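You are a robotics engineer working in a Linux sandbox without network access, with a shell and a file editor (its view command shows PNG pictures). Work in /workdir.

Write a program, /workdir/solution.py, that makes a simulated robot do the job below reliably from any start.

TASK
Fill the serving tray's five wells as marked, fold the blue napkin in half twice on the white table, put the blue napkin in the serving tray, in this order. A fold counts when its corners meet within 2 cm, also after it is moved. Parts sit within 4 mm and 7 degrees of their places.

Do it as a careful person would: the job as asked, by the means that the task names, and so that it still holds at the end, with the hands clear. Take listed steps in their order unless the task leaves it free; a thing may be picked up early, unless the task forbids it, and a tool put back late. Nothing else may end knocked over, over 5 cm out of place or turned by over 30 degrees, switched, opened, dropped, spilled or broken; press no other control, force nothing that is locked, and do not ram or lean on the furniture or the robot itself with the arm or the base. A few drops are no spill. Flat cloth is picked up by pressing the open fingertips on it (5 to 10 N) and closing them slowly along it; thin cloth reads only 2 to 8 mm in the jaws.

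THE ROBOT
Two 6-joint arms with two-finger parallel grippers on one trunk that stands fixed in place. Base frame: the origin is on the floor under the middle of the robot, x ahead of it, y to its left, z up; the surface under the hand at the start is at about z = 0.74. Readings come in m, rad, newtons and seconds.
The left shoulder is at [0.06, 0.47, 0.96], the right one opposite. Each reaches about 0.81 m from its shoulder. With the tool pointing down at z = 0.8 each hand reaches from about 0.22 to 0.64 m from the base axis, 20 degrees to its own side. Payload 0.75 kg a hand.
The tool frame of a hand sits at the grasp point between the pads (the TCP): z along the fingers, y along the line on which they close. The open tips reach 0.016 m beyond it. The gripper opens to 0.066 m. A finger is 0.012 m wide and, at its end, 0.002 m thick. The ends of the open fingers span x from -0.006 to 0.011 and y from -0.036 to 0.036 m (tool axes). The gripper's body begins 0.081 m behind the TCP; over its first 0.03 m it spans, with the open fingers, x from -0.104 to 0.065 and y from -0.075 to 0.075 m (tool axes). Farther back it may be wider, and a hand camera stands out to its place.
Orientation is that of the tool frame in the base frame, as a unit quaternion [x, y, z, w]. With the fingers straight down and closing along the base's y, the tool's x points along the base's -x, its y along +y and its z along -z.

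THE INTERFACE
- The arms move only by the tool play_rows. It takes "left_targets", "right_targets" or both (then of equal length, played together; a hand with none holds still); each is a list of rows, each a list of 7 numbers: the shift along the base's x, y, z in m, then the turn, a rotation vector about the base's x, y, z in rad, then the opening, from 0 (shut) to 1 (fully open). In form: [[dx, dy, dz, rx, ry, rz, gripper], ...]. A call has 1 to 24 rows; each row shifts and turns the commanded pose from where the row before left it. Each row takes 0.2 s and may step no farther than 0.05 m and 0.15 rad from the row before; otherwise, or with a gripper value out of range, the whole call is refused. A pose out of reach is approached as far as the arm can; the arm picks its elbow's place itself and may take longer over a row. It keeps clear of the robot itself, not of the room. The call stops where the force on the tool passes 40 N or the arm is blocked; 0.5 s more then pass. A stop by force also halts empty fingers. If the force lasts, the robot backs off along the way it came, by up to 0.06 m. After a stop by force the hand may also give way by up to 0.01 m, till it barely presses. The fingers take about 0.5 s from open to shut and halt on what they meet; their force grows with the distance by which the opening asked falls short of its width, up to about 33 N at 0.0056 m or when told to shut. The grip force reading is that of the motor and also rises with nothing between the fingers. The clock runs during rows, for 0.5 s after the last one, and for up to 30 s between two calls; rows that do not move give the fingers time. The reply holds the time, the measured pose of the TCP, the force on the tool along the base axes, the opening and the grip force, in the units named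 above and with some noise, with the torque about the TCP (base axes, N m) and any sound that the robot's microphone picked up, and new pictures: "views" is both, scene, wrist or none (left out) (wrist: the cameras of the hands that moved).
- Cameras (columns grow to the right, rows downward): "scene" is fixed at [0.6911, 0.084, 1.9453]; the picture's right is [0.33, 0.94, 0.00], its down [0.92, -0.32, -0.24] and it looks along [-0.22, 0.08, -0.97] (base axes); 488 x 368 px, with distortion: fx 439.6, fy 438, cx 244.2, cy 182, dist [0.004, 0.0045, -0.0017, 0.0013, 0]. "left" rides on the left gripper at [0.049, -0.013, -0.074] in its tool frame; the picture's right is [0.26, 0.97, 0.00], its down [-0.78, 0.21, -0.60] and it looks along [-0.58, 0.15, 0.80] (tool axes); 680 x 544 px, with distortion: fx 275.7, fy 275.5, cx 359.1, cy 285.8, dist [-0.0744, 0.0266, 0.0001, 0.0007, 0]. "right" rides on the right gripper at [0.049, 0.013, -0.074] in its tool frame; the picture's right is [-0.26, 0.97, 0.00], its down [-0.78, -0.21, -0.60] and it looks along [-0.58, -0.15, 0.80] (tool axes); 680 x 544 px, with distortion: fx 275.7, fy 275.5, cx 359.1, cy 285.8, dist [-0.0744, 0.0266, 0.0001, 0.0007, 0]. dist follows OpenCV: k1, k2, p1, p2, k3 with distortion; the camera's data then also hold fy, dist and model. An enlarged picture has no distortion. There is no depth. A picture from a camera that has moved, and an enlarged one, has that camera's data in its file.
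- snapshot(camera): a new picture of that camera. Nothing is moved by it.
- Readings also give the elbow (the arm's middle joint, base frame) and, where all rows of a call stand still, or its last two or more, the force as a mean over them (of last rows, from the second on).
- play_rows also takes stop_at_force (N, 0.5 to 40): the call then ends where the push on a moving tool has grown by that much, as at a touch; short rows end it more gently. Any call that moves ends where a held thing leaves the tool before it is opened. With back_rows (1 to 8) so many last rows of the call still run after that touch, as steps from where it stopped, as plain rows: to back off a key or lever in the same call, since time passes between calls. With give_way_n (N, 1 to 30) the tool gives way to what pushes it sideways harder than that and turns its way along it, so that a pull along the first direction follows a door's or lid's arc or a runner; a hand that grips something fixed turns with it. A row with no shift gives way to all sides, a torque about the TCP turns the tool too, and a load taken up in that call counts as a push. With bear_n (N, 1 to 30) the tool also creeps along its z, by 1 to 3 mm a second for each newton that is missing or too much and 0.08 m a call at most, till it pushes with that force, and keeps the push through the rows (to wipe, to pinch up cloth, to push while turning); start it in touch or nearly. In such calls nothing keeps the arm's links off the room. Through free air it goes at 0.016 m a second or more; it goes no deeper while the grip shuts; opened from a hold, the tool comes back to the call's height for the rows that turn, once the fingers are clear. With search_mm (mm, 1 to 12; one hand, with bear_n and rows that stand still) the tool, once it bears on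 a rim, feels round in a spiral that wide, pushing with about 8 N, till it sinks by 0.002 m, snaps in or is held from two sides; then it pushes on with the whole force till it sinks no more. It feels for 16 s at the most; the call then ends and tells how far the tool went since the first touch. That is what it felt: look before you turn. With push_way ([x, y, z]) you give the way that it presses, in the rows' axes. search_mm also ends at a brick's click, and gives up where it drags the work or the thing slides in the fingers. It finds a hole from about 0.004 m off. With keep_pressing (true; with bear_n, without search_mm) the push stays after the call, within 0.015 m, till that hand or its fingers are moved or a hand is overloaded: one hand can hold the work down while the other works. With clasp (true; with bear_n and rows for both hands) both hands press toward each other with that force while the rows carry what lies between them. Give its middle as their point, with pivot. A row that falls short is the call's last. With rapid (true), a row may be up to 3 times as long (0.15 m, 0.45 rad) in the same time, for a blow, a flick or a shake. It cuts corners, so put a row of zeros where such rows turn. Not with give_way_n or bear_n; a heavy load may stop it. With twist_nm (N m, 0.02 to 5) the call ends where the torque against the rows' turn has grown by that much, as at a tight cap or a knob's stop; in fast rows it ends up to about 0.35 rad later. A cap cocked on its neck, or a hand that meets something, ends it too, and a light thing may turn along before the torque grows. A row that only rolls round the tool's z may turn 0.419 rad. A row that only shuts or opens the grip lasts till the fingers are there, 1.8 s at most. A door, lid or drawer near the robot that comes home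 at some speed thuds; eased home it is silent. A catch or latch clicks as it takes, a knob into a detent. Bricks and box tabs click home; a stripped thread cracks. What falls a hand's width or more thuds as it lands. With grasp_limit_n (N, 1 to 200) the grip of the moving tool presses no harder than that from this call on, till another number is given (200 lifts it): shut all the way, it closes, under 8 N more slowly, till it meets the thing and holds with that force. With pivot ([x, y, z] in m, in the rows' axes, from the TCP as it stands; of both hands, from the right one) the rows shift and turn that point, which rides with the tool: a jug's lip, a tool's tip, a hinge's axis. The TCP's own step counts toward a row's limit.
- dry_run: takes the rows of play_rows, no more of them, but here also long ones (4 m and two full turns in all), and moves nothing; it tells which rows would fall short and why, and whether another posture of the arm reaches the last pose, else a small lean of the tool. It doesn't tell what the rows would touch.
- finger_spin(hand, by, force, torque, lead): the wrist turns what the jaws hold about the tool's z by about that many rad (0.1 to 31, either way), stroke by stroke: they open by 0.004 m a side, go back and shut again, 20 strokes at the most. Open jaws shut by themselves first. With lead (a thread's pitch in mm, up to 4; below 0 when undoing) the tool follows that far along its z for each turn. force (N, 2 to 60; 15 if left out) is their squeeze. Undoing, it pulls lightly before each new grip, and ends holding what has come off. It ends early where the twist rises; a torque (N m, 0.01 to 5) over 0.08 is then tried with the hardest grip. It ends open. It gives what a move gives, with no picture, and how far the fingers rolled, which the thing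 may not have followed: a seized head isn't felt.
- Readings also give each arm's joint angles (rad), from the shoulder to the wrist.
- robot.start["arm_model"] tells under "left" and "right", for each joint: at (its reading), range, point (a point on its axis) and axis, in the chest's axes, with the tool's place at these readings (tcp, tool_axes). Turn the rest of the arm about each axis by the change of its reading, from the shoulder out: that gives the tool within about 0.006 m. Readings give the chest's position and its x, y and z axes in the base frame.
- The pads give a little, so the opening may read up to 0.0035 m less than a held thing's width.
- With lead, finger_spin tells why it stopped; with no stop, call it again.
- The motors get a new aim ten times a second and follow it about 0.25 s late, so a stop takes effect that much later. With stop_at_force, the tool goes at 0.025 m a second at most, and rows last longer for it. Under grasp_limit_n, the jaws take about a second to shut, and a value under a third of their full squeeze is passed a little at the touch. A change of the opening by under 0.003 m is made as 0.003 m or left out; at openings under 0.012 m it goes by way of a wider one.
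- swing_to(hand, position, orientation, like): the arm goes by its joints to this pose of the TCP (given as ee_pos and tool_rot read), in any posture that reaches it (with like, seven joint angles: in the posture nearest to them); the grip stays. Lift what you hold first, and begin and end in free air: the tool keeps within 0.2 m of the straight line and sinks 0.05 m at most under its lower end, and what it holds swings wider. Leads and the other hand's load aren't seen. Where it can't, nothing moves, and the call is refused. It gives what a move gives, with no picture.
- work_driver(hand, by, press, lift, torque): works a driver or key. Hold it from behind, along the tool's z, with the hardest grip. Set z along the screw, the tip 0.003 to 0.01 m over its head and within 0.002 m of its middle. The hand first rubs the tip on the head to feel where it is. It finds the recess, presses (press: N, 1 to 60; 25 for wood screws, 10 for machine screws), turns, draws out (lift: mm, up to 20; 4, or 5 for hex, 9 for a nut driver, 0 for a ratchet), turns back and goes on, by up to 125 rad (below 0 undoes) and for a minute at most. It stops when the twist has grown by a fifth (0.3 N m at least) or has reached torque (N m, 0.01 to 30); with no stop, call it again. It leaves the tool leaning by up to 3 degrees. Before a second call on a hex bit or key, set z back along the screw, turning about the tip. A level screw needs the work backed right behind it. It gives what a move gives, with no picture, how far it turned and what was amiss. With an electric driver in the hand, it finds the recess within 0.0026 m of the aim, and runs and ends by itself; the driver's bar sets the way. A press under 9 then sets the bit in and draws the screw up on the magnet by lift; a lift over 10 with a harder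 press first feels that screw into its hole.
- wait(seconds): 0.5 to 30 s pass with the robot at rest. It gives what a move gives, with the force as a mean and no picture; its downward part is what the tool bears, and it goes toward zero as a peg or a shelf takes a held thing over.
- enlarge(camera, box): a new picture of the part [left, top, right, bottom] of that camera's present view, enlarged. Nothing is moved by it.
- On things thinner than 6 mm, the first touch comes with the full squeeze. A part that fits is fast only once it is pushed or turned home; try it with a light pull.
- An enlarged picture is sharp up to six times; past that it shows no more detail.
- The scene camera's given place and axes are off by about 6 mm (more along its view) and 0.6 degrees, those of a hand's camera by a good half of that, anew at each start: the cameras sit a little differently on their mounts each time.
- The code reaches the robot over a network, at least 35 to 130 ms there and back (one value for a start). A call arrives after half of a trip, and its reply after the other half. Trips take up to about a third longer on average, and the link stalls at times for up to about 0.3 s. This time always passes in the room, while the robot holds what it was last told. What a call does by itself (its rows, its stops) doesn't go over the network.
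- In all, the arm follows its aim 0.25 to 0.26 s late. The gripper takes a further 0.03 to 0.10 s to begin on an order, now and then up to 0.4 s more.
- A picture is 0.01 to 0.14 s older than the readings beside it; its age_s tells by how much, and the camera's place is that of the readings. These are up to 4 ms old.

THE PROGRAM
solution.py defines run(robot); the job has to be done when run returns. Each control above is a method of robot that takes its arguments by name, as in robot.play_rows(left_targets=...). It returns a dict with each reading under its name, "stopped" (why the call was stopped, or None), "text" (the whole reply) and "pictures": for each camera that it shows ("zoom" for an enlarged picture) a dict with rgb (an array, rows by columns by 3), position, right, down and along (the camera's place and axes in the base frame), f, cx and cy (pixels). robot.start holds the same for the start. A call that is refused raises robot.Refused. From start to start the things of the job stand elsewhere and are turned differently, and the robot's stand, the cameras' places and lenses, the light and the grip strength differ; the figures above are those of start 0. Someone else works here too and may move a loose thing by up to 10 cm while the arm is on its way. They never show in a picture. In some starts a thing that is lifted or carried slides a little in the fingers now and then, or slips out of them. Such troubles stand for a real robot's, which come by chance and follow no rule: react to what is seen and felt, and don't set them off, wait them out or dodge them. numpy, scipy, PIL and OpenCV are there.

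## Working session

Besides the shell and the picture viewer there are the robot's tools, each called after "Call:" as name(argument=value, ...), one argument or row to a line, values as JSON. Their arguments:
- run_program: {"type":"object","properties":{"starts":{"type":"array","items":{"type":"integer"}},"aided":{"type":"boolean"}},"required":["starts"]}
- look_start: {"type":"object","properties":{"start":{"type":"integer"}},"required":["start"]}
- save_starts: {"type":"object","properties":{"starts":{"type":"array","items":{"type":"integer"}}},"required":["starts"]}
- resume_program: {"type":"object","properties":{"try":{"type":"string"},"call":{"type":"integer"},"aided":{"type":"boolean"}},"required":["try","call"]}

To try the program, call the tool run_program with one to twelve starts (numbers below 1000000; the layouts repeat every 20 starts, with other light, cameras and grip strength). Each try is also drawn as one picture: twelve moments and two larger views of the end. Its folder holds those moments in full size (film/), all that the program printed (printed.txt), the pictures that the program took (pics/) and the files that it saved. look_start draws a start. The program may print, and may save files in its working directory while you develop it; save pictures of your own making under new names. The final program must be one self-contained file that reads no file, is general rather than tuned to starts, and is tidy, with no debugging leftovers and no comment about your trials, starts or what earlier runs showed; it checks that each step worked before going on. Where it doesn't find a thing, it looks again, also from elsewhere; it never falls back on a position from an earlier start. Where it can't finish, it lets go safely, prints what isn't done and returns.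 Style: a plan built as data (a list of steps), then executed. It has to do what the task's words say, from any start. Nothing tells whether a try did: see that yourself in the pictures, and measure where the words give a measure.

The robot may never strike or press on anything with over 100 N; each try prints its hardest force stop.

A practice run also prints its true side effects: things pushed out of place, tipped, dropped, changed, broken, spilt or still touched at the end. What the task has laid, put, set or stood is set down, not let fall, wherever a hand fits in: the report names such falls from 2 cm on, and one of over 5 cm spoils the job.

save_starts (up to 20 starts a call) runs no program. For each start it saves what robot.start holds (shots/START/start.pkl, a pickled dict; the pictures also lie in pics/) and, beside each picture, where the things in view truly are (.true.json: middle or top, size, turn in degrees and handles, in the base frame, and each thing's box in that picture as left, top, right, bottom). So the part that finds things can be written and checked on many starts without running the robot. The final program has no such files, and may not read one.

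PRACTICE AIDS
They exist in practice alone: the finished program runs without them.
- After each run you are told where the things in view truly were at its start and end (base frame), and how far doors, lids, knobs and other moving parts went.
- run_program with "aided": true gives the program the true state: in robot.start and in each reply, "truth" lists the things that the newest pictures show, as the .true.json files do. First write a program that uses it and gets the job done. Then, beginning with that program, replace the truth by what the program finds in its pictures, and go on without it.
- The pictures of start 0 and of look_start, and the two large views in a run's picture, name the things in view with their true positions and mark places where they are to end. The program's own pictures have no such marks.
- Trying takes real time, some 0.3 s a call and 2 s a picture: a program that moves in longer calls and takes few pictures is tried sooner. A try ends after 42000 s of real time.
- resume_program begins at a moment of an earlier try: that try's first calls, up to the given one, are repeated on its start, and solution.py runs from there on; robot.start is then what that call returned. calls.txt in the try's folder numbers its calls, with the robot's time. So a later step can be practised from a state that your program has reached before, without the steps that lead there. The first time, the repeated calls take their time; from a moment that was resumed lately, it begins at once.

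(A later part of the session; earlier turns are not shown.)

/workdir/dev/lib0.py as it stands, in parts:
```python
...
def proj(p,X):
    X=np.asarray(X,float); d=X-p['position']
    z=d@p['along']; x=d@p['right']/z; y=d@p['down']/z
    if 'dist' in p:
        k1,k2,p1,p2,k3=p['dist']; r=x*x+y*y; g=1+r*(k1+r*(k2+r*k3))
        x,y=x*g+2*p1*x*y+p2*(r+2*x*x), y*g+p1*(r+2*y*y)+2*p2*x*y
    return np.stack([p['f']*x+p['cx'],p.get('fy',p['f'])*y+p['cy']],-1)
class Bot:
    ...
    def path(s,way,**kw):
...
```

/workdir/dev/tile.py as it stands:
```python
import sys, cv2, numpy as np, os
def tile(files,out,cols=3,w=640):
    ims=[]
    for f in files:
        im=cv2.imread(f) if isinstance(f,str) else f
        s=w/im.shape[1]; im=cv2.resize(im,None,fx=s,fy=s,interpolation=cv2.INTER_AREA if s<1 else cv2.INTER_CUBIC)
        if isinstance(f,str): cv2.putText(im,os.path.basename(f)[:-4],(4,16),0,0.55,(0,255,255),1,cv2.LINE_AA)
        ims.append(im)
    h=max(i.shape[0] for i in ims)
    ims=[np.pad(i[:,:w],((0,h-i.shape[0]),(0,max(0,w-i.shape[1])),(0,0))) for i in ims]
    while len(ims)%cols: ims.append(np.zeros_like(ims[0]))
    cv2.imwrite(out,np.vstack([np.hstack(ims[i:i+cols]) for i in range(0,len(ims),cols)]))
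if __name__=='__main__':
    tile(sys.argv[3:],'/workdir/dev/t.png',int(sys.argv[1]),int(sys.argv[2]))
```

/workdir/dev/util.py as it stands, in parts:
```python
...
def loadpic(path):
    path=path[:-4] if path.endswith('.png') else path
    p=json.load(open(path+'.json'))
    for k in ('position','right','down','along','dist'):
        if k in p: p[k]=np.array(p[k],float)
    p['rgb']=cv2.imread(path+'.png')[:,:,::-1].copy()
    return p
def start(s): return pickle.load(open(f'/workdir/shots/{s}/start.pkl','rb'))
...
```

Call:
run_program(
  starts=[9,5,0],
  aided=true,
)

```text
start 9: the program ran to its end; ended at 41 s after 18 calls; force stops 0; side effects: none; picture: runs/006_start9/film.png
truly, at the start (base frame, m): serving tray middle [0.446, 0.347, 0.756], turned -91.0 degrees; juice glass middle [0.434, 0.262, 0.786], turned -91.0 degrees; green dip pot middle [0.34, 0.309, 0.769], turned -91.0 degrees; yellow butter pot middle [0.342, 0.409, 0.767], turned -91.0 degrees; white salt shaker middle [0.438, 0.442, 0.773], turned -91.0 degrees; black pepper shaker middle [0.436, 0.357, 0.773], turned -91.0 degrees; blue napkin middle [0.462, -0.107, 0.74], its own corners [[0.293, 0.095, 0.741], [0.264, -0.267, 0.741], [0.623, -0.302, 0.741], [0.651, 0.06, 0.741]], 100% lying open; white table top [0.52, 0.08, 0.74], turned -90.0 degrees; serving tray top [0.405, 0.348, 0.746], turned -91.0 degrees
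truly, at the end (base frame, m): serving tray middle [0.446, 0.347, 0.756], turned -91.0 degrees; juice glass middle [0.434, 0.262, 0.786], turned -91.0 degrees; green dip pot middle [0.34, 0.309, 0.769], turned -91.0 degrees; yellow butter pot middle [0.342, 0.409, 0.767], turned -91.0 degrees; white salt shaker middle [0.438, 0.442, 0.773], turned -91.0 degrees; black pepper shaker middle [0.436, 0.357, 0.773], turned -91.0 degrees; blue napkin middle [0.462, -0.107, 0.74], its own corners [[0.293, 0.095, 0.741], [0.264, -0.267, 0.741], [0.623, -0.302, 0.741], [0.651, 0.06, 0.741]], 100% lying open; white table top [0.52, 0.08, 0.74], turned -90.0 degrees; serving tray top [0.405, 0.348, 0.746], turned -91.0 degrees; red screw cap middle [0.28, -0.478, 0.757], turned 0.0 degrees; sauce caddy middle [0.475, -0.585, 0.758], turned -90.0 degrees
   napkin  [[0.293, 0.095, 0.741], [0.264, -0.267, 0.741], [0.623, -0.302, 0.741], [0.651, 0.06, 0.741]] 0.742 1.0 {}
park 15 3.4 []
scene 16 None ['taken']
pose0 31 6.6 []
pose1 45 10.0 []
pose2 62 14.2 []
pose3 76 17.4 []
pose4 87 20.6 []
pose5 98 23.6 []
pose6 106 25.6 []
pose7 117 28.6 []
pose8 131 32.2 []
pose9 140 33.6 []
pose10 149 35.6 []
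pose11 157 37.6 []
pose12 168 39.6 []
pose13 176 41.4 []

start 5: the program ran to its end; ended at 44 s after 18 calls; force stops 0; side effects: none; picture: runs/006_start5/film.png
truly, at the start (base frame, m): serving tray middle [0.476, 0.392, 0.756], turned 81.0 degrees; juice glass middle [0.499, 0.475, 0.786], turned 81.0 degrees; green dip pot middle [0.586, 0.416, 0.769], turned 81.0 degrees; yellow butter pot middle [0.57, 0.317, 0.767], turned 81.0 degrees; white salt shaker middle [0.471, 0.297, 0.773], turned 81.0 degrees; black pepper shaker middle [0.484, 0.381, 0.773], turned 81.0 degrees; blue napkin middle [0.479, -0.053, 0.74], its own corners [[0.296, 0.136, 0.741], [0.293, -0.227, 0.741], [0.653, -0.236, 0.741], [0.656, 0.127, 0.741]], 100% lying open; white table top [0.57, 0.13, 0.74], turned -90.0 degrees; serving tray top [0.517, 0.386, 0.746], turned 81.0 degrees
truly, at the end (base frame, m): serving tray middle [0.476, 0.392, 0.756], turned 81.0 degrees; juice glass middle [0.499, 0.475, 0.786], turned 81.0 degrees; green dip pot middle [0.586, 0.416, 0.769], turned 81.0 degrees; yellow butter pot middle [0.57, 0.317, 0.767], turned 81.0 degrees; white salt shaker middle [0.471, 0.297, 0.773], turned 81.0 degrees; black pepper shaker middle [0.484, 0.381, 0.773], turned 81.0 degrees; blue napkin middle [0.479, -0.053, 0.74], its own corners [[0.296, 0.136, 0.741], [0.293, -0.227, 0.741], [0.653, -0.236, 0.741], [0.656, 0.127, 0.741]], 100% lying open; white table top [0.57, 0.13, 0.74], turned -90.0 degrees; serving tray top [0.517, 0.386, 0.746], turned 81.0 degrees; red screw cap middle [0.33, -0.428, 0.757], turned 0.0 degrees; white dripper middle [0.405, -0.453, 0.76], turned 0.0 degrees; yellow screw cap middle [0.33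, -0.493, 0.757], turned 0.0 degrees; white dripper middle [0.405, -0.501, 0.76], turned 0.0 degrees
   napkin  [[0.296, 0.136, 0.741], [0.293, -0.227, 0.741], [0.653, -0.236, 0.741], [0.656, 0.127, 0.741]] 0.742 1.0 {}
park 14 3.2 []
scene 15 None ['taken']
pose0 31 6.9 []
pose1 42 9.2 []
pose2 53 11.2 []
pose3 65 14.5 []
pose4 80 17.8 []
pose5 93 20.6 []
pose6 109 24.1 []
pose7 126 28.0 []
pose8 135 29.9 []
pose9 149 33.1 []
pose10 161 36.0 []
pose11 178 39.3 []
pose12 189 41.4 []
pose13 201 43.9 []

start 0: the program ran to its end; ended at 44 s after 18 calls; force stops 0; side effects: none; picture: runs/006_start0/film.png
truly, at the start (base frame, m): serving tray middle [0.568, 0.34, 0.756], turned 86.0 degrees; juice glass middle [0.585, 0.424, 0.786], turned 86.0 degrees; green dip pot middle [0.676, 0.372, 0.769], turned 86.0 degrees; yellow butter pot middle [0.668, 0.272, 0.767], turned 86.0 degrees; white salt shaker middle [0.571, 0.245, 0.773], turned 86.0 degrees; black pepper shaker middle [0.578, 0.329, 0.773], turned 86.0 degrees; blue napkin middle [0.445, -0.02, 0.74], its own corners [[0.261, 0.169, 0.741], [0.259, -0.194, 0.741], [0.62, -0.203, 0.741], [0.622, 0.161, 0.741]], 100% lying open; white table top [0.52, 0.13, 0.74], turned -90.0 degrees; serving tray top [0.61, 0.337, 0.746], turned 86.0 degrees
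truly, at the end (base frame, m): serving tray middle [0.568, 0.34, 0.756], turned 86.0 degrees; juice glass middle [0.585, 0.424, 0.786], turned 86.0 degrees; green dip pot middle [0.676, 0.372, 0.769], turned 86.0 degrees; yellow butter pot middle [0.668, 0.272, 0.767], turned 86.0 degrees; white salt shaker middle [0.571, 0.245, 0.773], turned 86.0 degrees; black pepper shaker middle [0.578, 0.329, 0.773], turned 86.0 degrees; blue napkin middle [0.445, -0.02, 0.74], its own corners [[0.261, 0.169, 0.741], [0.259, -0.194, 0.741], [0.62, -0.203, 0.741], [0.622, 0.161, 0.741]], 100% lying open; white table top [0.52, 0.13, 0.74], turned -90.0 degrees; serving tray top [0.61, 0.337, 0.746], turned 86.0 degrees; white dripper middle [0.355, -0.453, 0.76], turned 0.0 degrees; red screw cap middle [0.28, -0.428, 0.757], turned 0.0 degrees
   napkin  [[0.261, 0.169, 0.741], [0.259, -0.194, 0.741], [0.62, -0.203, 0.741], [0.622, 0.161, 0.741]] 0.742 1.0 {}
park 15 3.2 []
scene 16 None ['taken']
pose0 31 6.6 []
pose1 44 9.2 []
pose2 53 11.0 []
pose3 66 13.8 []
pose4 82 16.6 []
pose5 92 18.6 []
pose6 104 21.9 []
pose7 113 24.6 []
pose8 129 27.8 []
pose9 138 29.9 []
pose10 149 32.3 []
pose11 170 36.5 []
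pose12 190 40.5 []
pose13 202 43.6 []
```

```bash
cd /workdir; ls -l --time-style=full-iso runs/006*/solution.py runs/006*/log.pkl
```

```text
-rw-r--r-- 1 agent agent 37187952 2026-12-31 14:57:50.639337848 +0000 runs/006_start0/log.pkl
-rw-r--r-- 1 agent agent     5446 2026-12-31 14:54:27.947131439 +0000 runs/006_start0/solution.py
-rw-r--r-- 1 agent agent 37187920 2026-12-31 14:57:47.851337973 +0000 runs/006_start5/log.pkl
-rw-r--r-- 1 agent agent     5446 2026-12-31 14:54:25.706515226 +0000 runs/006_start5/solution.py
-rw-r--r-- 1 agent agent 37187799 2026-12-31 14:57:24.459339024 +0000 runs/006_start9/log.pkl
-rw-r--r-- 1 agent agent     5446 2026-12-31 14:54:27.724865026 +0000 runs/006_start9/solution.py
```

```bash
cd /workdir/runs/006_start5/pics; ls *.png | tr '\n' ' '; python3 /workdir/dev/tile.py 4 480 *zoom.png $(ls *left.png | tail -n 7) $(ls *right.png | tail -n 7)
```

```text
000_left.png 000_right.png 000_scene.png 001_left.png 001_right.png 001_scene.png 002_scene.png 003_zoom.png 004_zoom.png 005_left.png 005_right.png 006_left.png 006_right.png 008_left.png 008_right.png 009_left.png 009_right.png 011_left.png 011_right.png 012_left.png 012_right.png 014_left.png 014_right.png 015_left.png 015_right.png 017_left.png 017_right.png 018_left.png 018_right.png 020_left.png 020_right.png 021_left.png 021_right.png 023_left.png 023_right.png 024_left.png 024_right.png 
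```

View /workdir/dev/t.png

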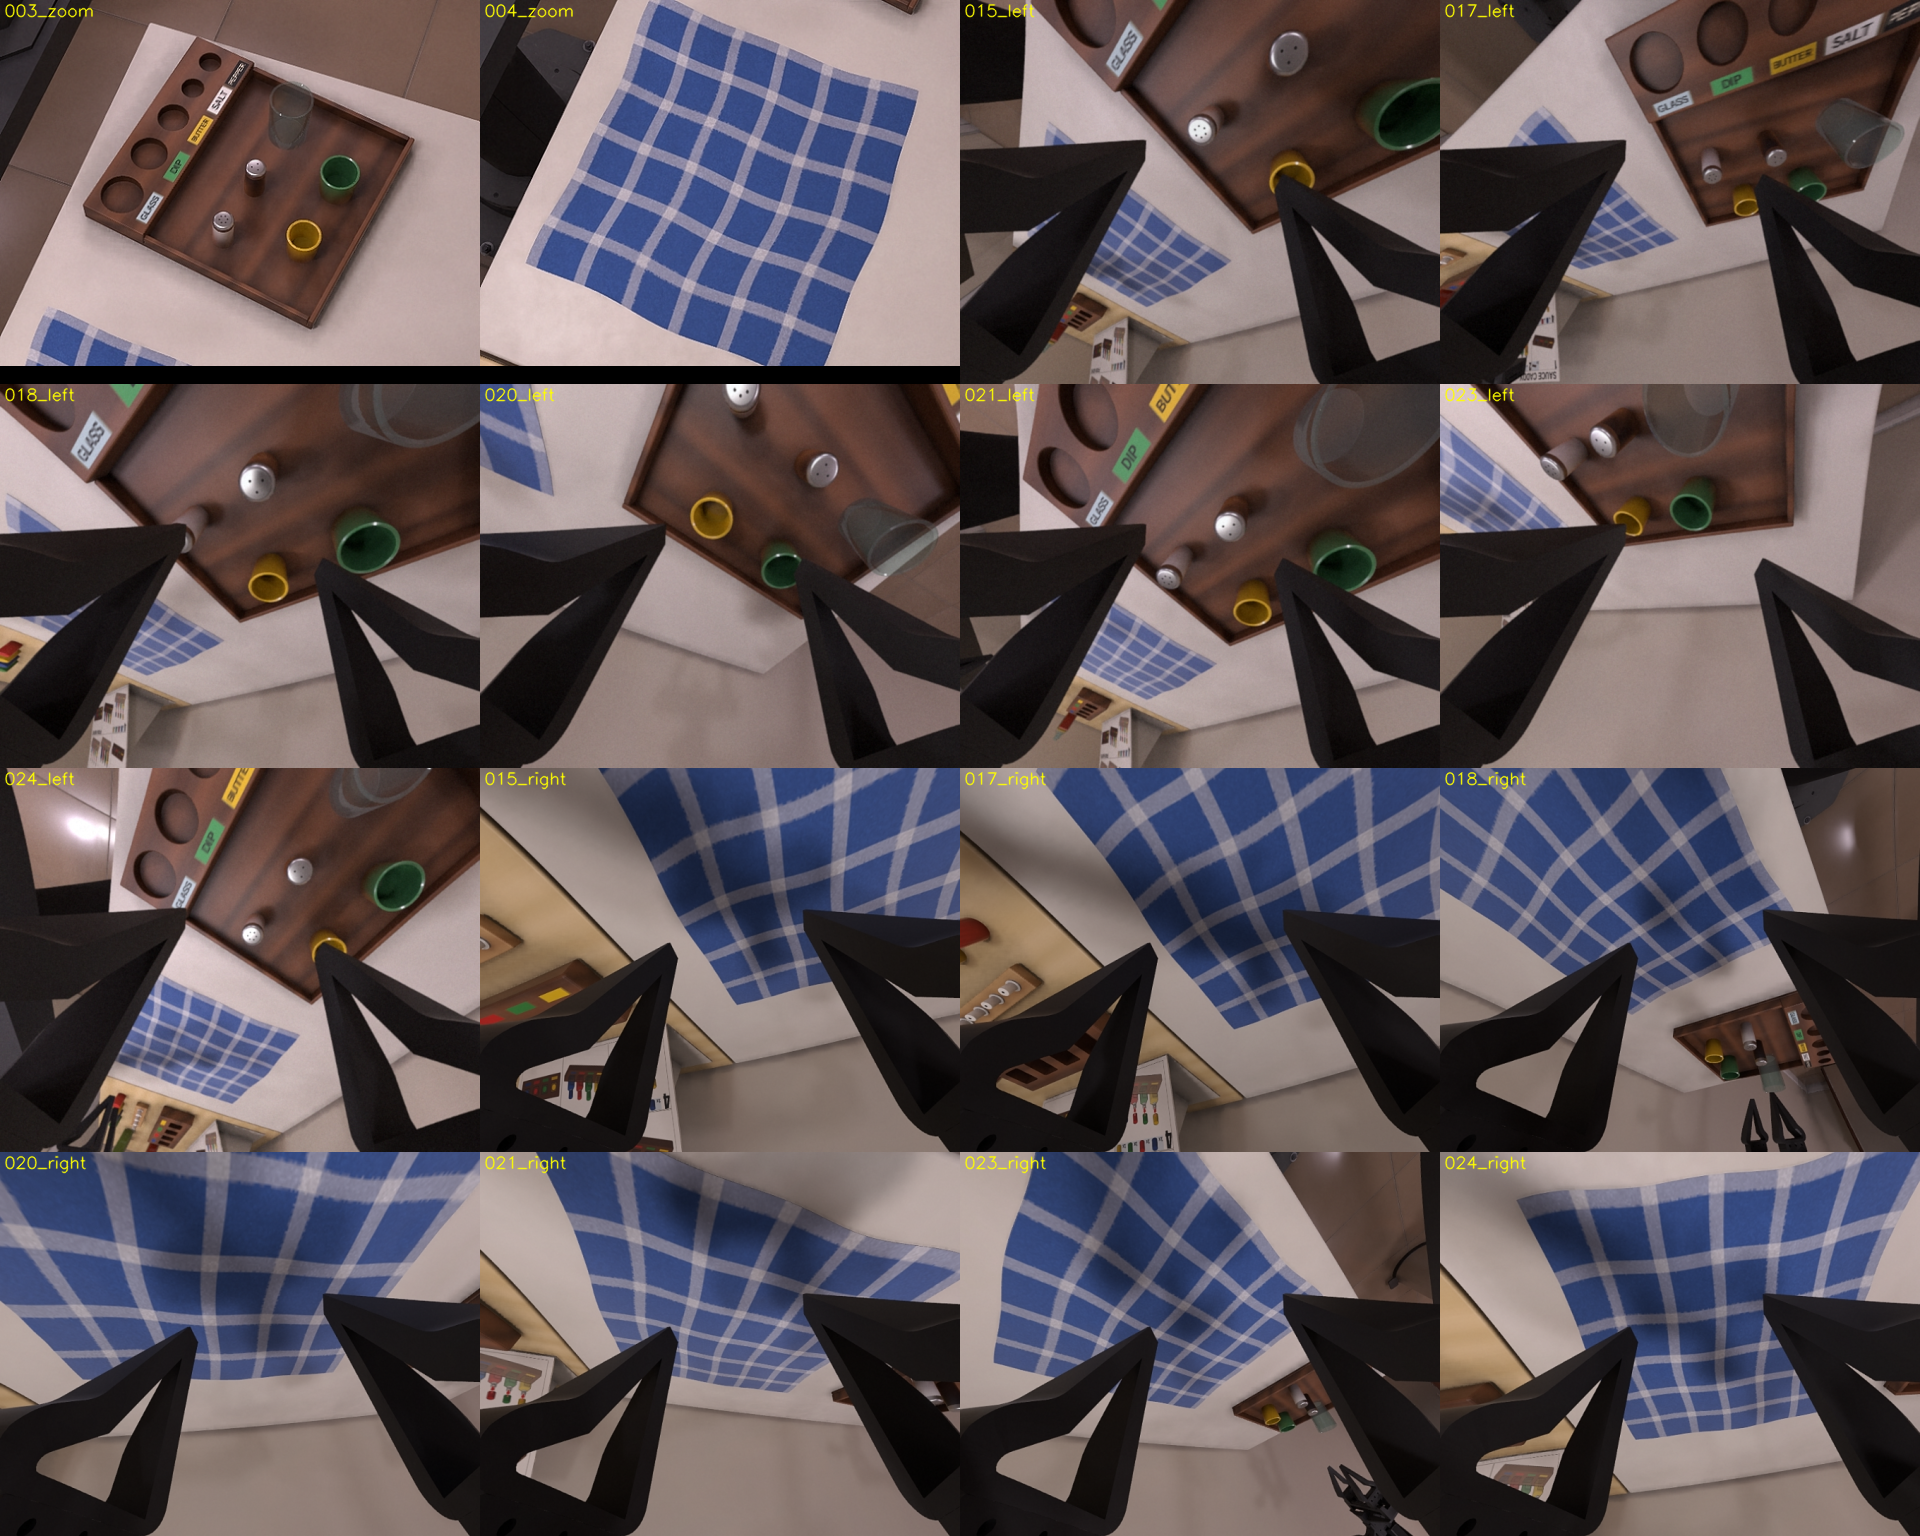

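```bash
cd /workdir; python3 - <<'E'
import sys; sys.path.insert(0,'/workdir/dev')
from util import *
ims=[]
for f in ('runs/003_start9/pics/045_left','runs/003_start9/pics/046_left','runs/006_start5/pics/023_left','runs/006_start0/pics/001_right'):
    p=loadpic(f); im=np.clip((p['rgb']/255.)**0.5*330,0,255).astype(np.uint8)[150:544,0:680]
    im=cv2.resize(im,None,fx=1.45,fy=1.45,interpolation=cv2.INTER_CUBIC); ims.append(im)
cv2.imwrite('dev/t.png',np.vstack([np.hstack(ims[:2]),np.hstack(ims[2:])])[:,:,::-1])
E
```

```text
(no output)
```

View /workdir/dev/t.png

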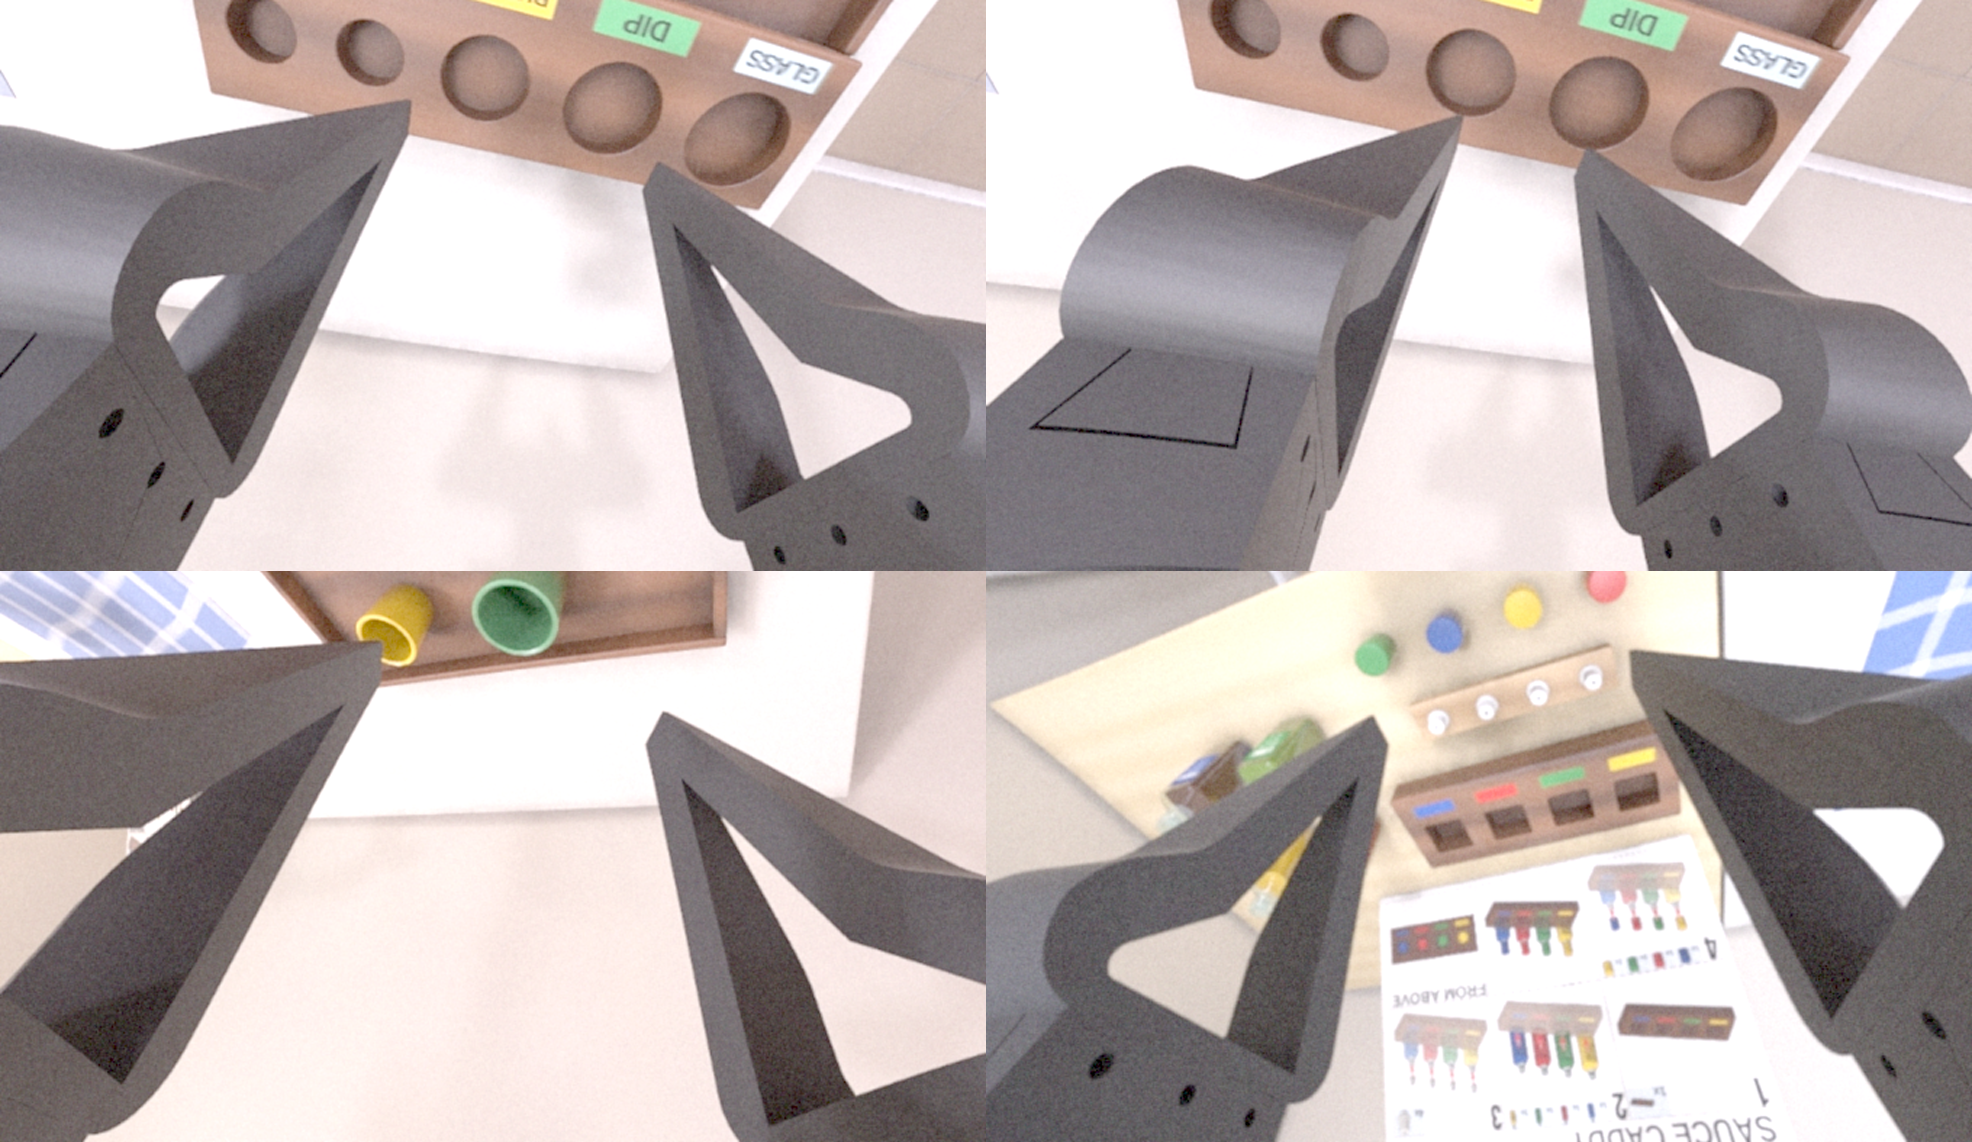

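```bash
cd /workdir; cat > dev/fing.py <<'E'
import sys; sys.path.insert(0,'/workdir/dev')
from util import *
from scipy.spatial.transform import Rotation as Ro
from scipy.optimize import least_squares
from scipy.ndimage import map_coordinates, gaussian_filter
def nominal(h):
    P=[];Q=[]
    for s in range(20):
        d=start(s);p=d['pictures'][h];R=Ro.from_quat(d[h+'_tool_rot']).as_matrix()
        P.append(R.T@(p['position']-d[h+'_ee_pos']));Q.append(R.T@np.stack([p['right'],p['down'],p['along']],1))
    return np.mean(P,0),Ro.from_matrix(Q).mean().as_matrix()
NOM={h:nominal(h) for h in('left','right')}
def cam(pic,h,d):
    p,R=NOM[h]; R=R@Ro.from_rotvec(d[3:6]).as_matrix()
    return dict(pic,position=p+d[:3],right=R[:,0],down=R[:,1],along=R[:,2])
def ray(p,uv):
    K=np.array([[p['f'],0,p['cx']],[0,p.get('fy',p['f']),p['cy']],[0,0,1]])
    x=cv2.undistortPoints(np.array(uv,float).reshape(-1,1,2),K,p.get('dist')).reshape(-1,2)
    return x[:,:1]*p['right']+x[:,1:]*p['down']+p['along']
if __name__=='__main__':
    print(NOM)
    A=loadpic('runs/003_start9/pics/045_left');B=loadpic('runs/003_start9/pics/046_left')
    c=cam(A,'left',np.zeros(6))
    f=lambda x,y:(x/1.45,150+y/1.45)
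    for name,(u1,u2),sg in (('A-',(f(410,100),f(1461-986,115)),-1),('A+',(f(659,162),f(1589-986,148)),1),('B+',(f(643,188),f(1575-986,178)),1),('B-',(f(409,133),f(1456-986,150)),-1),('w+',(f(737,511),f(1637-986,503)),1),('w-',(f(232,463),f(1339-986,473)),-1)):
        r1,r2=ray(c,[u1,u2]); 
        t=np.linalg.lstsq(np.stack([r1,-r2],1),[0,sg*0.01655,0],rcond=None)[0]
        print(name,c['position']+t[0]*r1)
E
python3 dev/fing.py
```

```text
{'left': (array([ 0.0486, -0.0128, -0.073 ]), array([[ 0.2556, -0.7757, -0.577 ],
       [ 0.9668,  0.2052,  0.1523],
       [ 0.0003, -0.5968,  0.8024]])), 'right': (array([ 0.0485,  0.013 , -0.0735]), array([[-0.2562, -0.7759, -0.5765],
       [ 0.9666, -0.2056, -0.1528],
       [ 0.0001, -0.5964,  0.8027]]))}
A- [ 0.0033 -0.0295  0.0206]
A+ [0.003  0.0384 0.0199]
B+ [-0.0066  0.0383  0.0207]
B- [-0.0059 -0.0288  0.0205]
w+ [-0.0228  0.0451 -0.0524]
w- [-0.0215 -0.0363 -0.0526]
```

```bash
cd /workdir; cat > dev/fing2.py <<'E'
from fing import *
views=[]
for s in range(20):
    d=start(s)
    for h in('left','right'): views.append((s,h,d['pictures'][h],d[h+'_width']))
views+= [(9,'left',loadpic('runs/003_start9/pics/045_left'),0.066),(9,'left',loadpic('runs/003_start9/pics/046_left'),0.0329),(9,'left',loadpic('runs/004_start9/pics/002_left'),0.04),(9,'right',loadpic('runs/004_start9/pics/002_right'),0.04),(9,'right',loadpic('runs/004_start9/pics/004_right'),0.018)]
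# model: A,B,C,D (y relative to inner face, outward +)
M0=np.array([[0.004,0.001,0.016],[-0.005,0.001,0.016],[-0.0245,0.001,-0.048],[0.0135,0.006,-0.02]])
def pts(M,w):
    X=[];T=[];S=[]
    for sg in(-1,1):
        V=(M+[0,w/2,0])*[1,sg,1]
        for (i,j),ts in (((3,0),np.linspace(0.1,0.95,14)),((0,1),np.linspace(0.25,0.75,5)),((1,2),np.linspace(0.05,0.9,20))):
            for t in ts: X.append(V[i]+t*(V[j]-V[i]));T.append((V[j]-V[i])*sg)
    return np.array(X),np.array(T)
def uvn(c,M,w):
    X,T=pts(M,w);u=proj(c,X);t=proj(c,X+T*0.01)-u;t/=np.linalg.norm(t,axis=1,keepdims=True)
    return u,np.stack([t[:,1],-t[:,0]],1)*-1
def samp(g,u): return map_coordinates(g,[u[...,1],u[...,0]],order=1,mode='nearest')
def search(g,u,n,r):
    s=np.arange(-r-2,r+2.01,0.25); v=samp(g,u[:,None]+n[:,None]*s[:,None])
    d=v[:,8:]-v[:,:-8]; sc=d/(v[:,:-8]+15); k=sc.argmax(1)
    ss=s[4:-4]; out=[]
    for i,kk in enumerate(k):
        a,b=max(0,kk-6),kk+7; ww=np.clip(d[i,a:b]-0.5*d[i,a:b].max(),0,None)+1e-9; out.append((ww*ss[a:b]).sum()/ww.sum())
    return u+n*np.array(out)[:,None], sc.max(1)>0.25
G=[gaussian_filter(v[2]['rgb'].max(2).astype(float),0.7) for v in views]
keys=sorted({v[:2] for v in views}); D={k:np.zeros(6) for k in keys}
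c=cam(views[0][2],'left',np.zeros(6));u,n=uvn(c,M0,0.066);print(u[[0,20,45]],n[[0,20,45]])
for v,g in zip(views[:40],G):
    gl=np.log(gaussian_filter(g,1.5)+10);best=None
    al=NOM[v[1]][1]
    X,T=pts(M0,v[3]);u,n=uvn(cam(v[2],v[1],np.zeros(6)),M0,v[3])
    grid=np.stack(np.meshgrid(np.arange(-12,13,1.),np.arange(-12,13,1.),np.arange(-20,21,2.)),-1).reshape(-1,3)*1e-3@al.T
    U=proj(cam(v[2],v[1],np.zeros(6)),X[None]-grid[:,None])
    sc=np.clip(samp(gl,U+4*n)-samp(gl,U-4*n),-.5,0.6).mean(1); D[v[:2]][:3]=grid[sc.argmax()]
M=M0.copy()
for r in (10,6,3,3):
    obs=[]
    for v,g in zip(views,G):
        u,n=uvn(cam(v[2],v[1],D[v[:2]]),M,v[3]);q,ok=search(g,u,n,r);obs.append((q,ok))
    def res(x):
        M=x[:12].reshape(4,3);dd=dict(zip(keys,x[12:].reshape(-1,6)));o=[]
        for v,(q,ok) in zip(views,obs):
            u,n=uvn(cam(v[2],v[1],dd[v[:2]]),M,v[3]);o.append(((u-q)*n).sum(1)*ok/0.5)
        for k in keys:
            al=NOM[k[1]][1]; o.append(dd[k]/[1,1,1,1,1,1]*0+np.r_[al.T@dd[k][:3]/[.0035,.0035,.007],dd[k][3:]/0.005])
        o.append((M-M0).ravel()/np.array([[.005,.005,.005]]*2+[[.01,.01,.0001]]*2).ravel())
        return np.concatenate(o)
    x=np.r_[M.ravel(),np.concatenate([D[k] for k in keys])]
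    for it in range(3):
        r0=res(x);J=np.zeros((len(r0),len(x)))
        for i in range(12): e=x.copy();e[i]+=1e-6;J[:,i]=(res(e)-r0)/1e-6
        owner=np.concatenate([[keys.index(v[:2])]*78 for v in views]+[[i]*6 for i in range(len(keys))]+[[-1]*12])
        for j in range(6):
            e=x.copy();e[12+j::6]+=1e-6;dj=(res(e)-r0)/1e-6
            for i in range(len(keys)): J[owner==i,12+6*i+j]=dj[owner==i]
        w=np.ones(len(r0));N=78*len(views);w[:N]=1/np.sqrt(1+(r0[:N]/(r/2.5))**2)
        x=x-np.linalg.lstsq(J*w[:,None],r0*w,rcond=None)[0]
    M=x[:12].reshape(4,3);D=dict(zip(keys,x[12:].reshape(-1,6)));r0=res(x)
    print(r,M.tolist(),np.median(abs(r0[:N]))*0.5)
for k in keys: print(k,(NOM[k[1]][1].T@D[k][:3]*1000).round(1),np.degrees(D[k][3:]).round(2))
print(np.median(r0[:N].reshape(len(views),78)[0:40:2],0).round(1)*.5)
pickle.dump((M,D),open('dev/fing.pkl','wb'))
ims=[]
for i in (0,1,10,11,19,22,31,41,44):
    v=views[i];im=np.clip((v[2]['rgb']/255.)**0.6*300,0,255).astype(np.uint8)[:,:,::-1].copy();u,n=uvn(cam(v[2],v[1],D[v[:2]]),M,v[3])
    for a in u: cv2.circle(im,(int(a[0]*16),int(a[1]*16)),16,(0,0,255),-1,cv2.LINE_AA,4)
    ims.append(im)
from tile import tile; tile(ims,'dev/t.png',3,600)
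E
python3 dev/fing2.py
```

```text
[[212.1103 237.8524]
 [260.1166 254.8008]
 [476.4148 281.9474]] [[-0.3201 -0.9474]
 [ 0.9286  0.3711]
 [ 0.5683 -0.8228]]
10 [[0.008429167930884912, 0.0004074731849982175, 0.01777356184383008], [-0.0016303937376896168, 0.00015027310528134834, 0.017062089522938133], [-0.02450658326024235, 0.00630981023569753, -0.048005953582140916], [0.015749977050451246, 0.018032855893271235, -0.01999881114348595]] 0.10052719768714558
6 [[0.00859115687035867, 0.0004823014680869304, 0.01749252132043146], [-0.0013084992076890579, 5.7253365002621784e-05, 0.016392140404592512], [-0.024444520900770046, 0.006453994247945552, -0.04799976948298919], [0.015912263586471517, 0.01758426974888932, -0.019999328082760056]] 0.09033273374948769
3 [[0.008563780182906423, 0.0005061579433829584, 0.017570009524300004], [-0.001339579706567823, 7.109041696301412e-05, 0.016462048023663443], [-0.024331067736905822, 0.006382144129773283, -0.047999925897863484], [0.015936410520477538, 0.017464794473955405, -0.019999440321354985]] 0.08273718200580793
3 [[0.008564540993569297, 0.0005029949585342243, 0.017567070580279075], [-0.0013423687213757354, 7.094048646408994e-05, 0.016468120067210577], [-0.024334092800126137, 0.0063816211929541905, -0.04799996620880371], [0.015932460482162084, 0.017475032454219344, -0.019999458966068796]] 0.08165286293244453
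(0, 'left') [ 0.6 -2.3 -6.5] [ 0.29  0.3  -0.22]
(0, 'right') [ 0.6  0.8 -1.6] [-0.11  0.15  0.37]
(1, 'left') [ 1.1 -1.1 -2.3] [-0.03  0.29 -0.01]
(1, 'right') [-0.3 -0.3  6.5] [ 0.09 -0.14  0.07]
(2, 'left') [ 0.6  2.1 -7. ] [ 0.1  -0.12 -0.06]
(2, 'right') [ 1.5 -0.9  1.8] [-0.15 -0.18  0.33]
(3, 'left') [-1.2  2.  -3.4] [-0.05  0.35 -0.29]
(3, 'right') [ 1.6 -2.5 -2.5] [-0.15 -0.27 -0.28]
(4, 'left') [-2.3  1.  -1.9] [-0.09  0.27 -0.1 ]
(4, 'right') [ 0.4  3.9 -6.6] [-0.34 -0.25  0.05]
(5, 'left') [-0.4  1.   6.6] [0.04 0.26 0.13]
(5, 'right') [-1.6  0.8  4. ] [-0.01 -0.08 -0.17]
(6, 'left') [-0.9  4.6 -6.4] [-0.    0.04 -0.27]
(6, 'right') [ 0.  -1.   4.1] [0.16 0.18 0.26]
(7, 'left') [ 0.6 -0.4  5.4] [0.09 0.09 0.14]
(7, 'right') [-3.1 -3.6  8.7] [-0.39 -0.46 -0.09]
(8, 'left') [0.6 1.3 3. ] [ 0.07  0.36 -0.02]
(8, 'right') [ 1.3  2.2 -4.4] [0.01 0.04 0.1 ]
(9, 'left') [-3.4 -2.7 -5.6] [ 0.08  0.31 -0.42]
(9, 'right') [-0.9  0.4  4.4] [-0.12  0.08 -0.11]
(10, 'left') [-2.8 -0.7 -6.7] [ 0.01 -0.02 -0.29]
(10, 'right') [-0.7  3.3 -1.6] [ 0.01 -0.44 -0.03]
(11, 'left') [-1.5  1.7 -5.5] [-0.08  0.26 -0.32]
(11, 'right') [ 0.  -1.   3.4] [0.05 0.07 0.38]
(12, 'left') [ 1.6 -5.6  1.7] [ 0.01  0.01 -0.36]
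(12, 'right') [-1.2 -1.3  3.3] [0.29 0.05 0.55]
(13, 'left') [-1.8  1.5 -2.7] [0.01 0.09 0.07]
(13, 'right') [ 0.1  1.7 -0.5] [-0.24 -0.12  0.2 ]
(14, 'left') [ 0.  -4.3  3.2] [0.21 0.47 0.1 ]
(14, 'right') [-2.6 -2.7  0.6] [0.08 0.1  0.06]
(15, 'left') [ 1.5  2.  -3.2] [-0.03  0.28 -0.19]
(15, 'right') [-1.1 -0.4 -3.4] [ 0.21 -0.09 -0.24]
(16, 'left') [-0.5 -0.3  3.2] [-0.41  0.23 -0.26]
(16, 'right') [ 0.  -0.2  1. ] [-0.39 -0.26  0.07]
(17, 'left') [-1.3  3.9  9.9] [0.13 0.23 0.2 ]
(17, 'right') [ 0.2 -1.   4.5] [0.18 0.22 0.12]
(18, 'left') [ 0.   0.  -3.6] [-0.03 -0.16 -0.25]
(18, 'right') [-0.4  2.5  1.7] [-0.06 -0.22 -0.11]
(19, 'left') [-0.1  0.6 -4.2] [ 0.02  0.4  -0.21]
(19, 'right') [ 3.  -1.4  4. ] [-0.09 -0.06 -0.19]
[ 0.15  0.05  0.    0.    0.   -0.    0.   -0.05 -0.05 -0.1  -0.   -0.1  -0.05  0.25 -0.1  -0.    0.05  0.   -0.   -0.    0.    0.    0.    0.    0.05  0.    0.05  0.    0.    0.    0.05  0.    0.
 -0.    0.   -0.05 -0.05 -0.05 -0.05 -0.05 -0.05 -0.   -0.05 -0.   -0.    0.   -0.    0.05 -0.    0.    0.05  0.15  0.2   0.15  0.15  0.15  0.05  0.   -0.1  -0.05 -0.05 -0.05 -0.05 -0.   -0.05 -0.05
 -0.05 -0.   -0.05 -0.05 -0.    0.05  0.    0.    0.05  0.05  0.05  0.05]
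```

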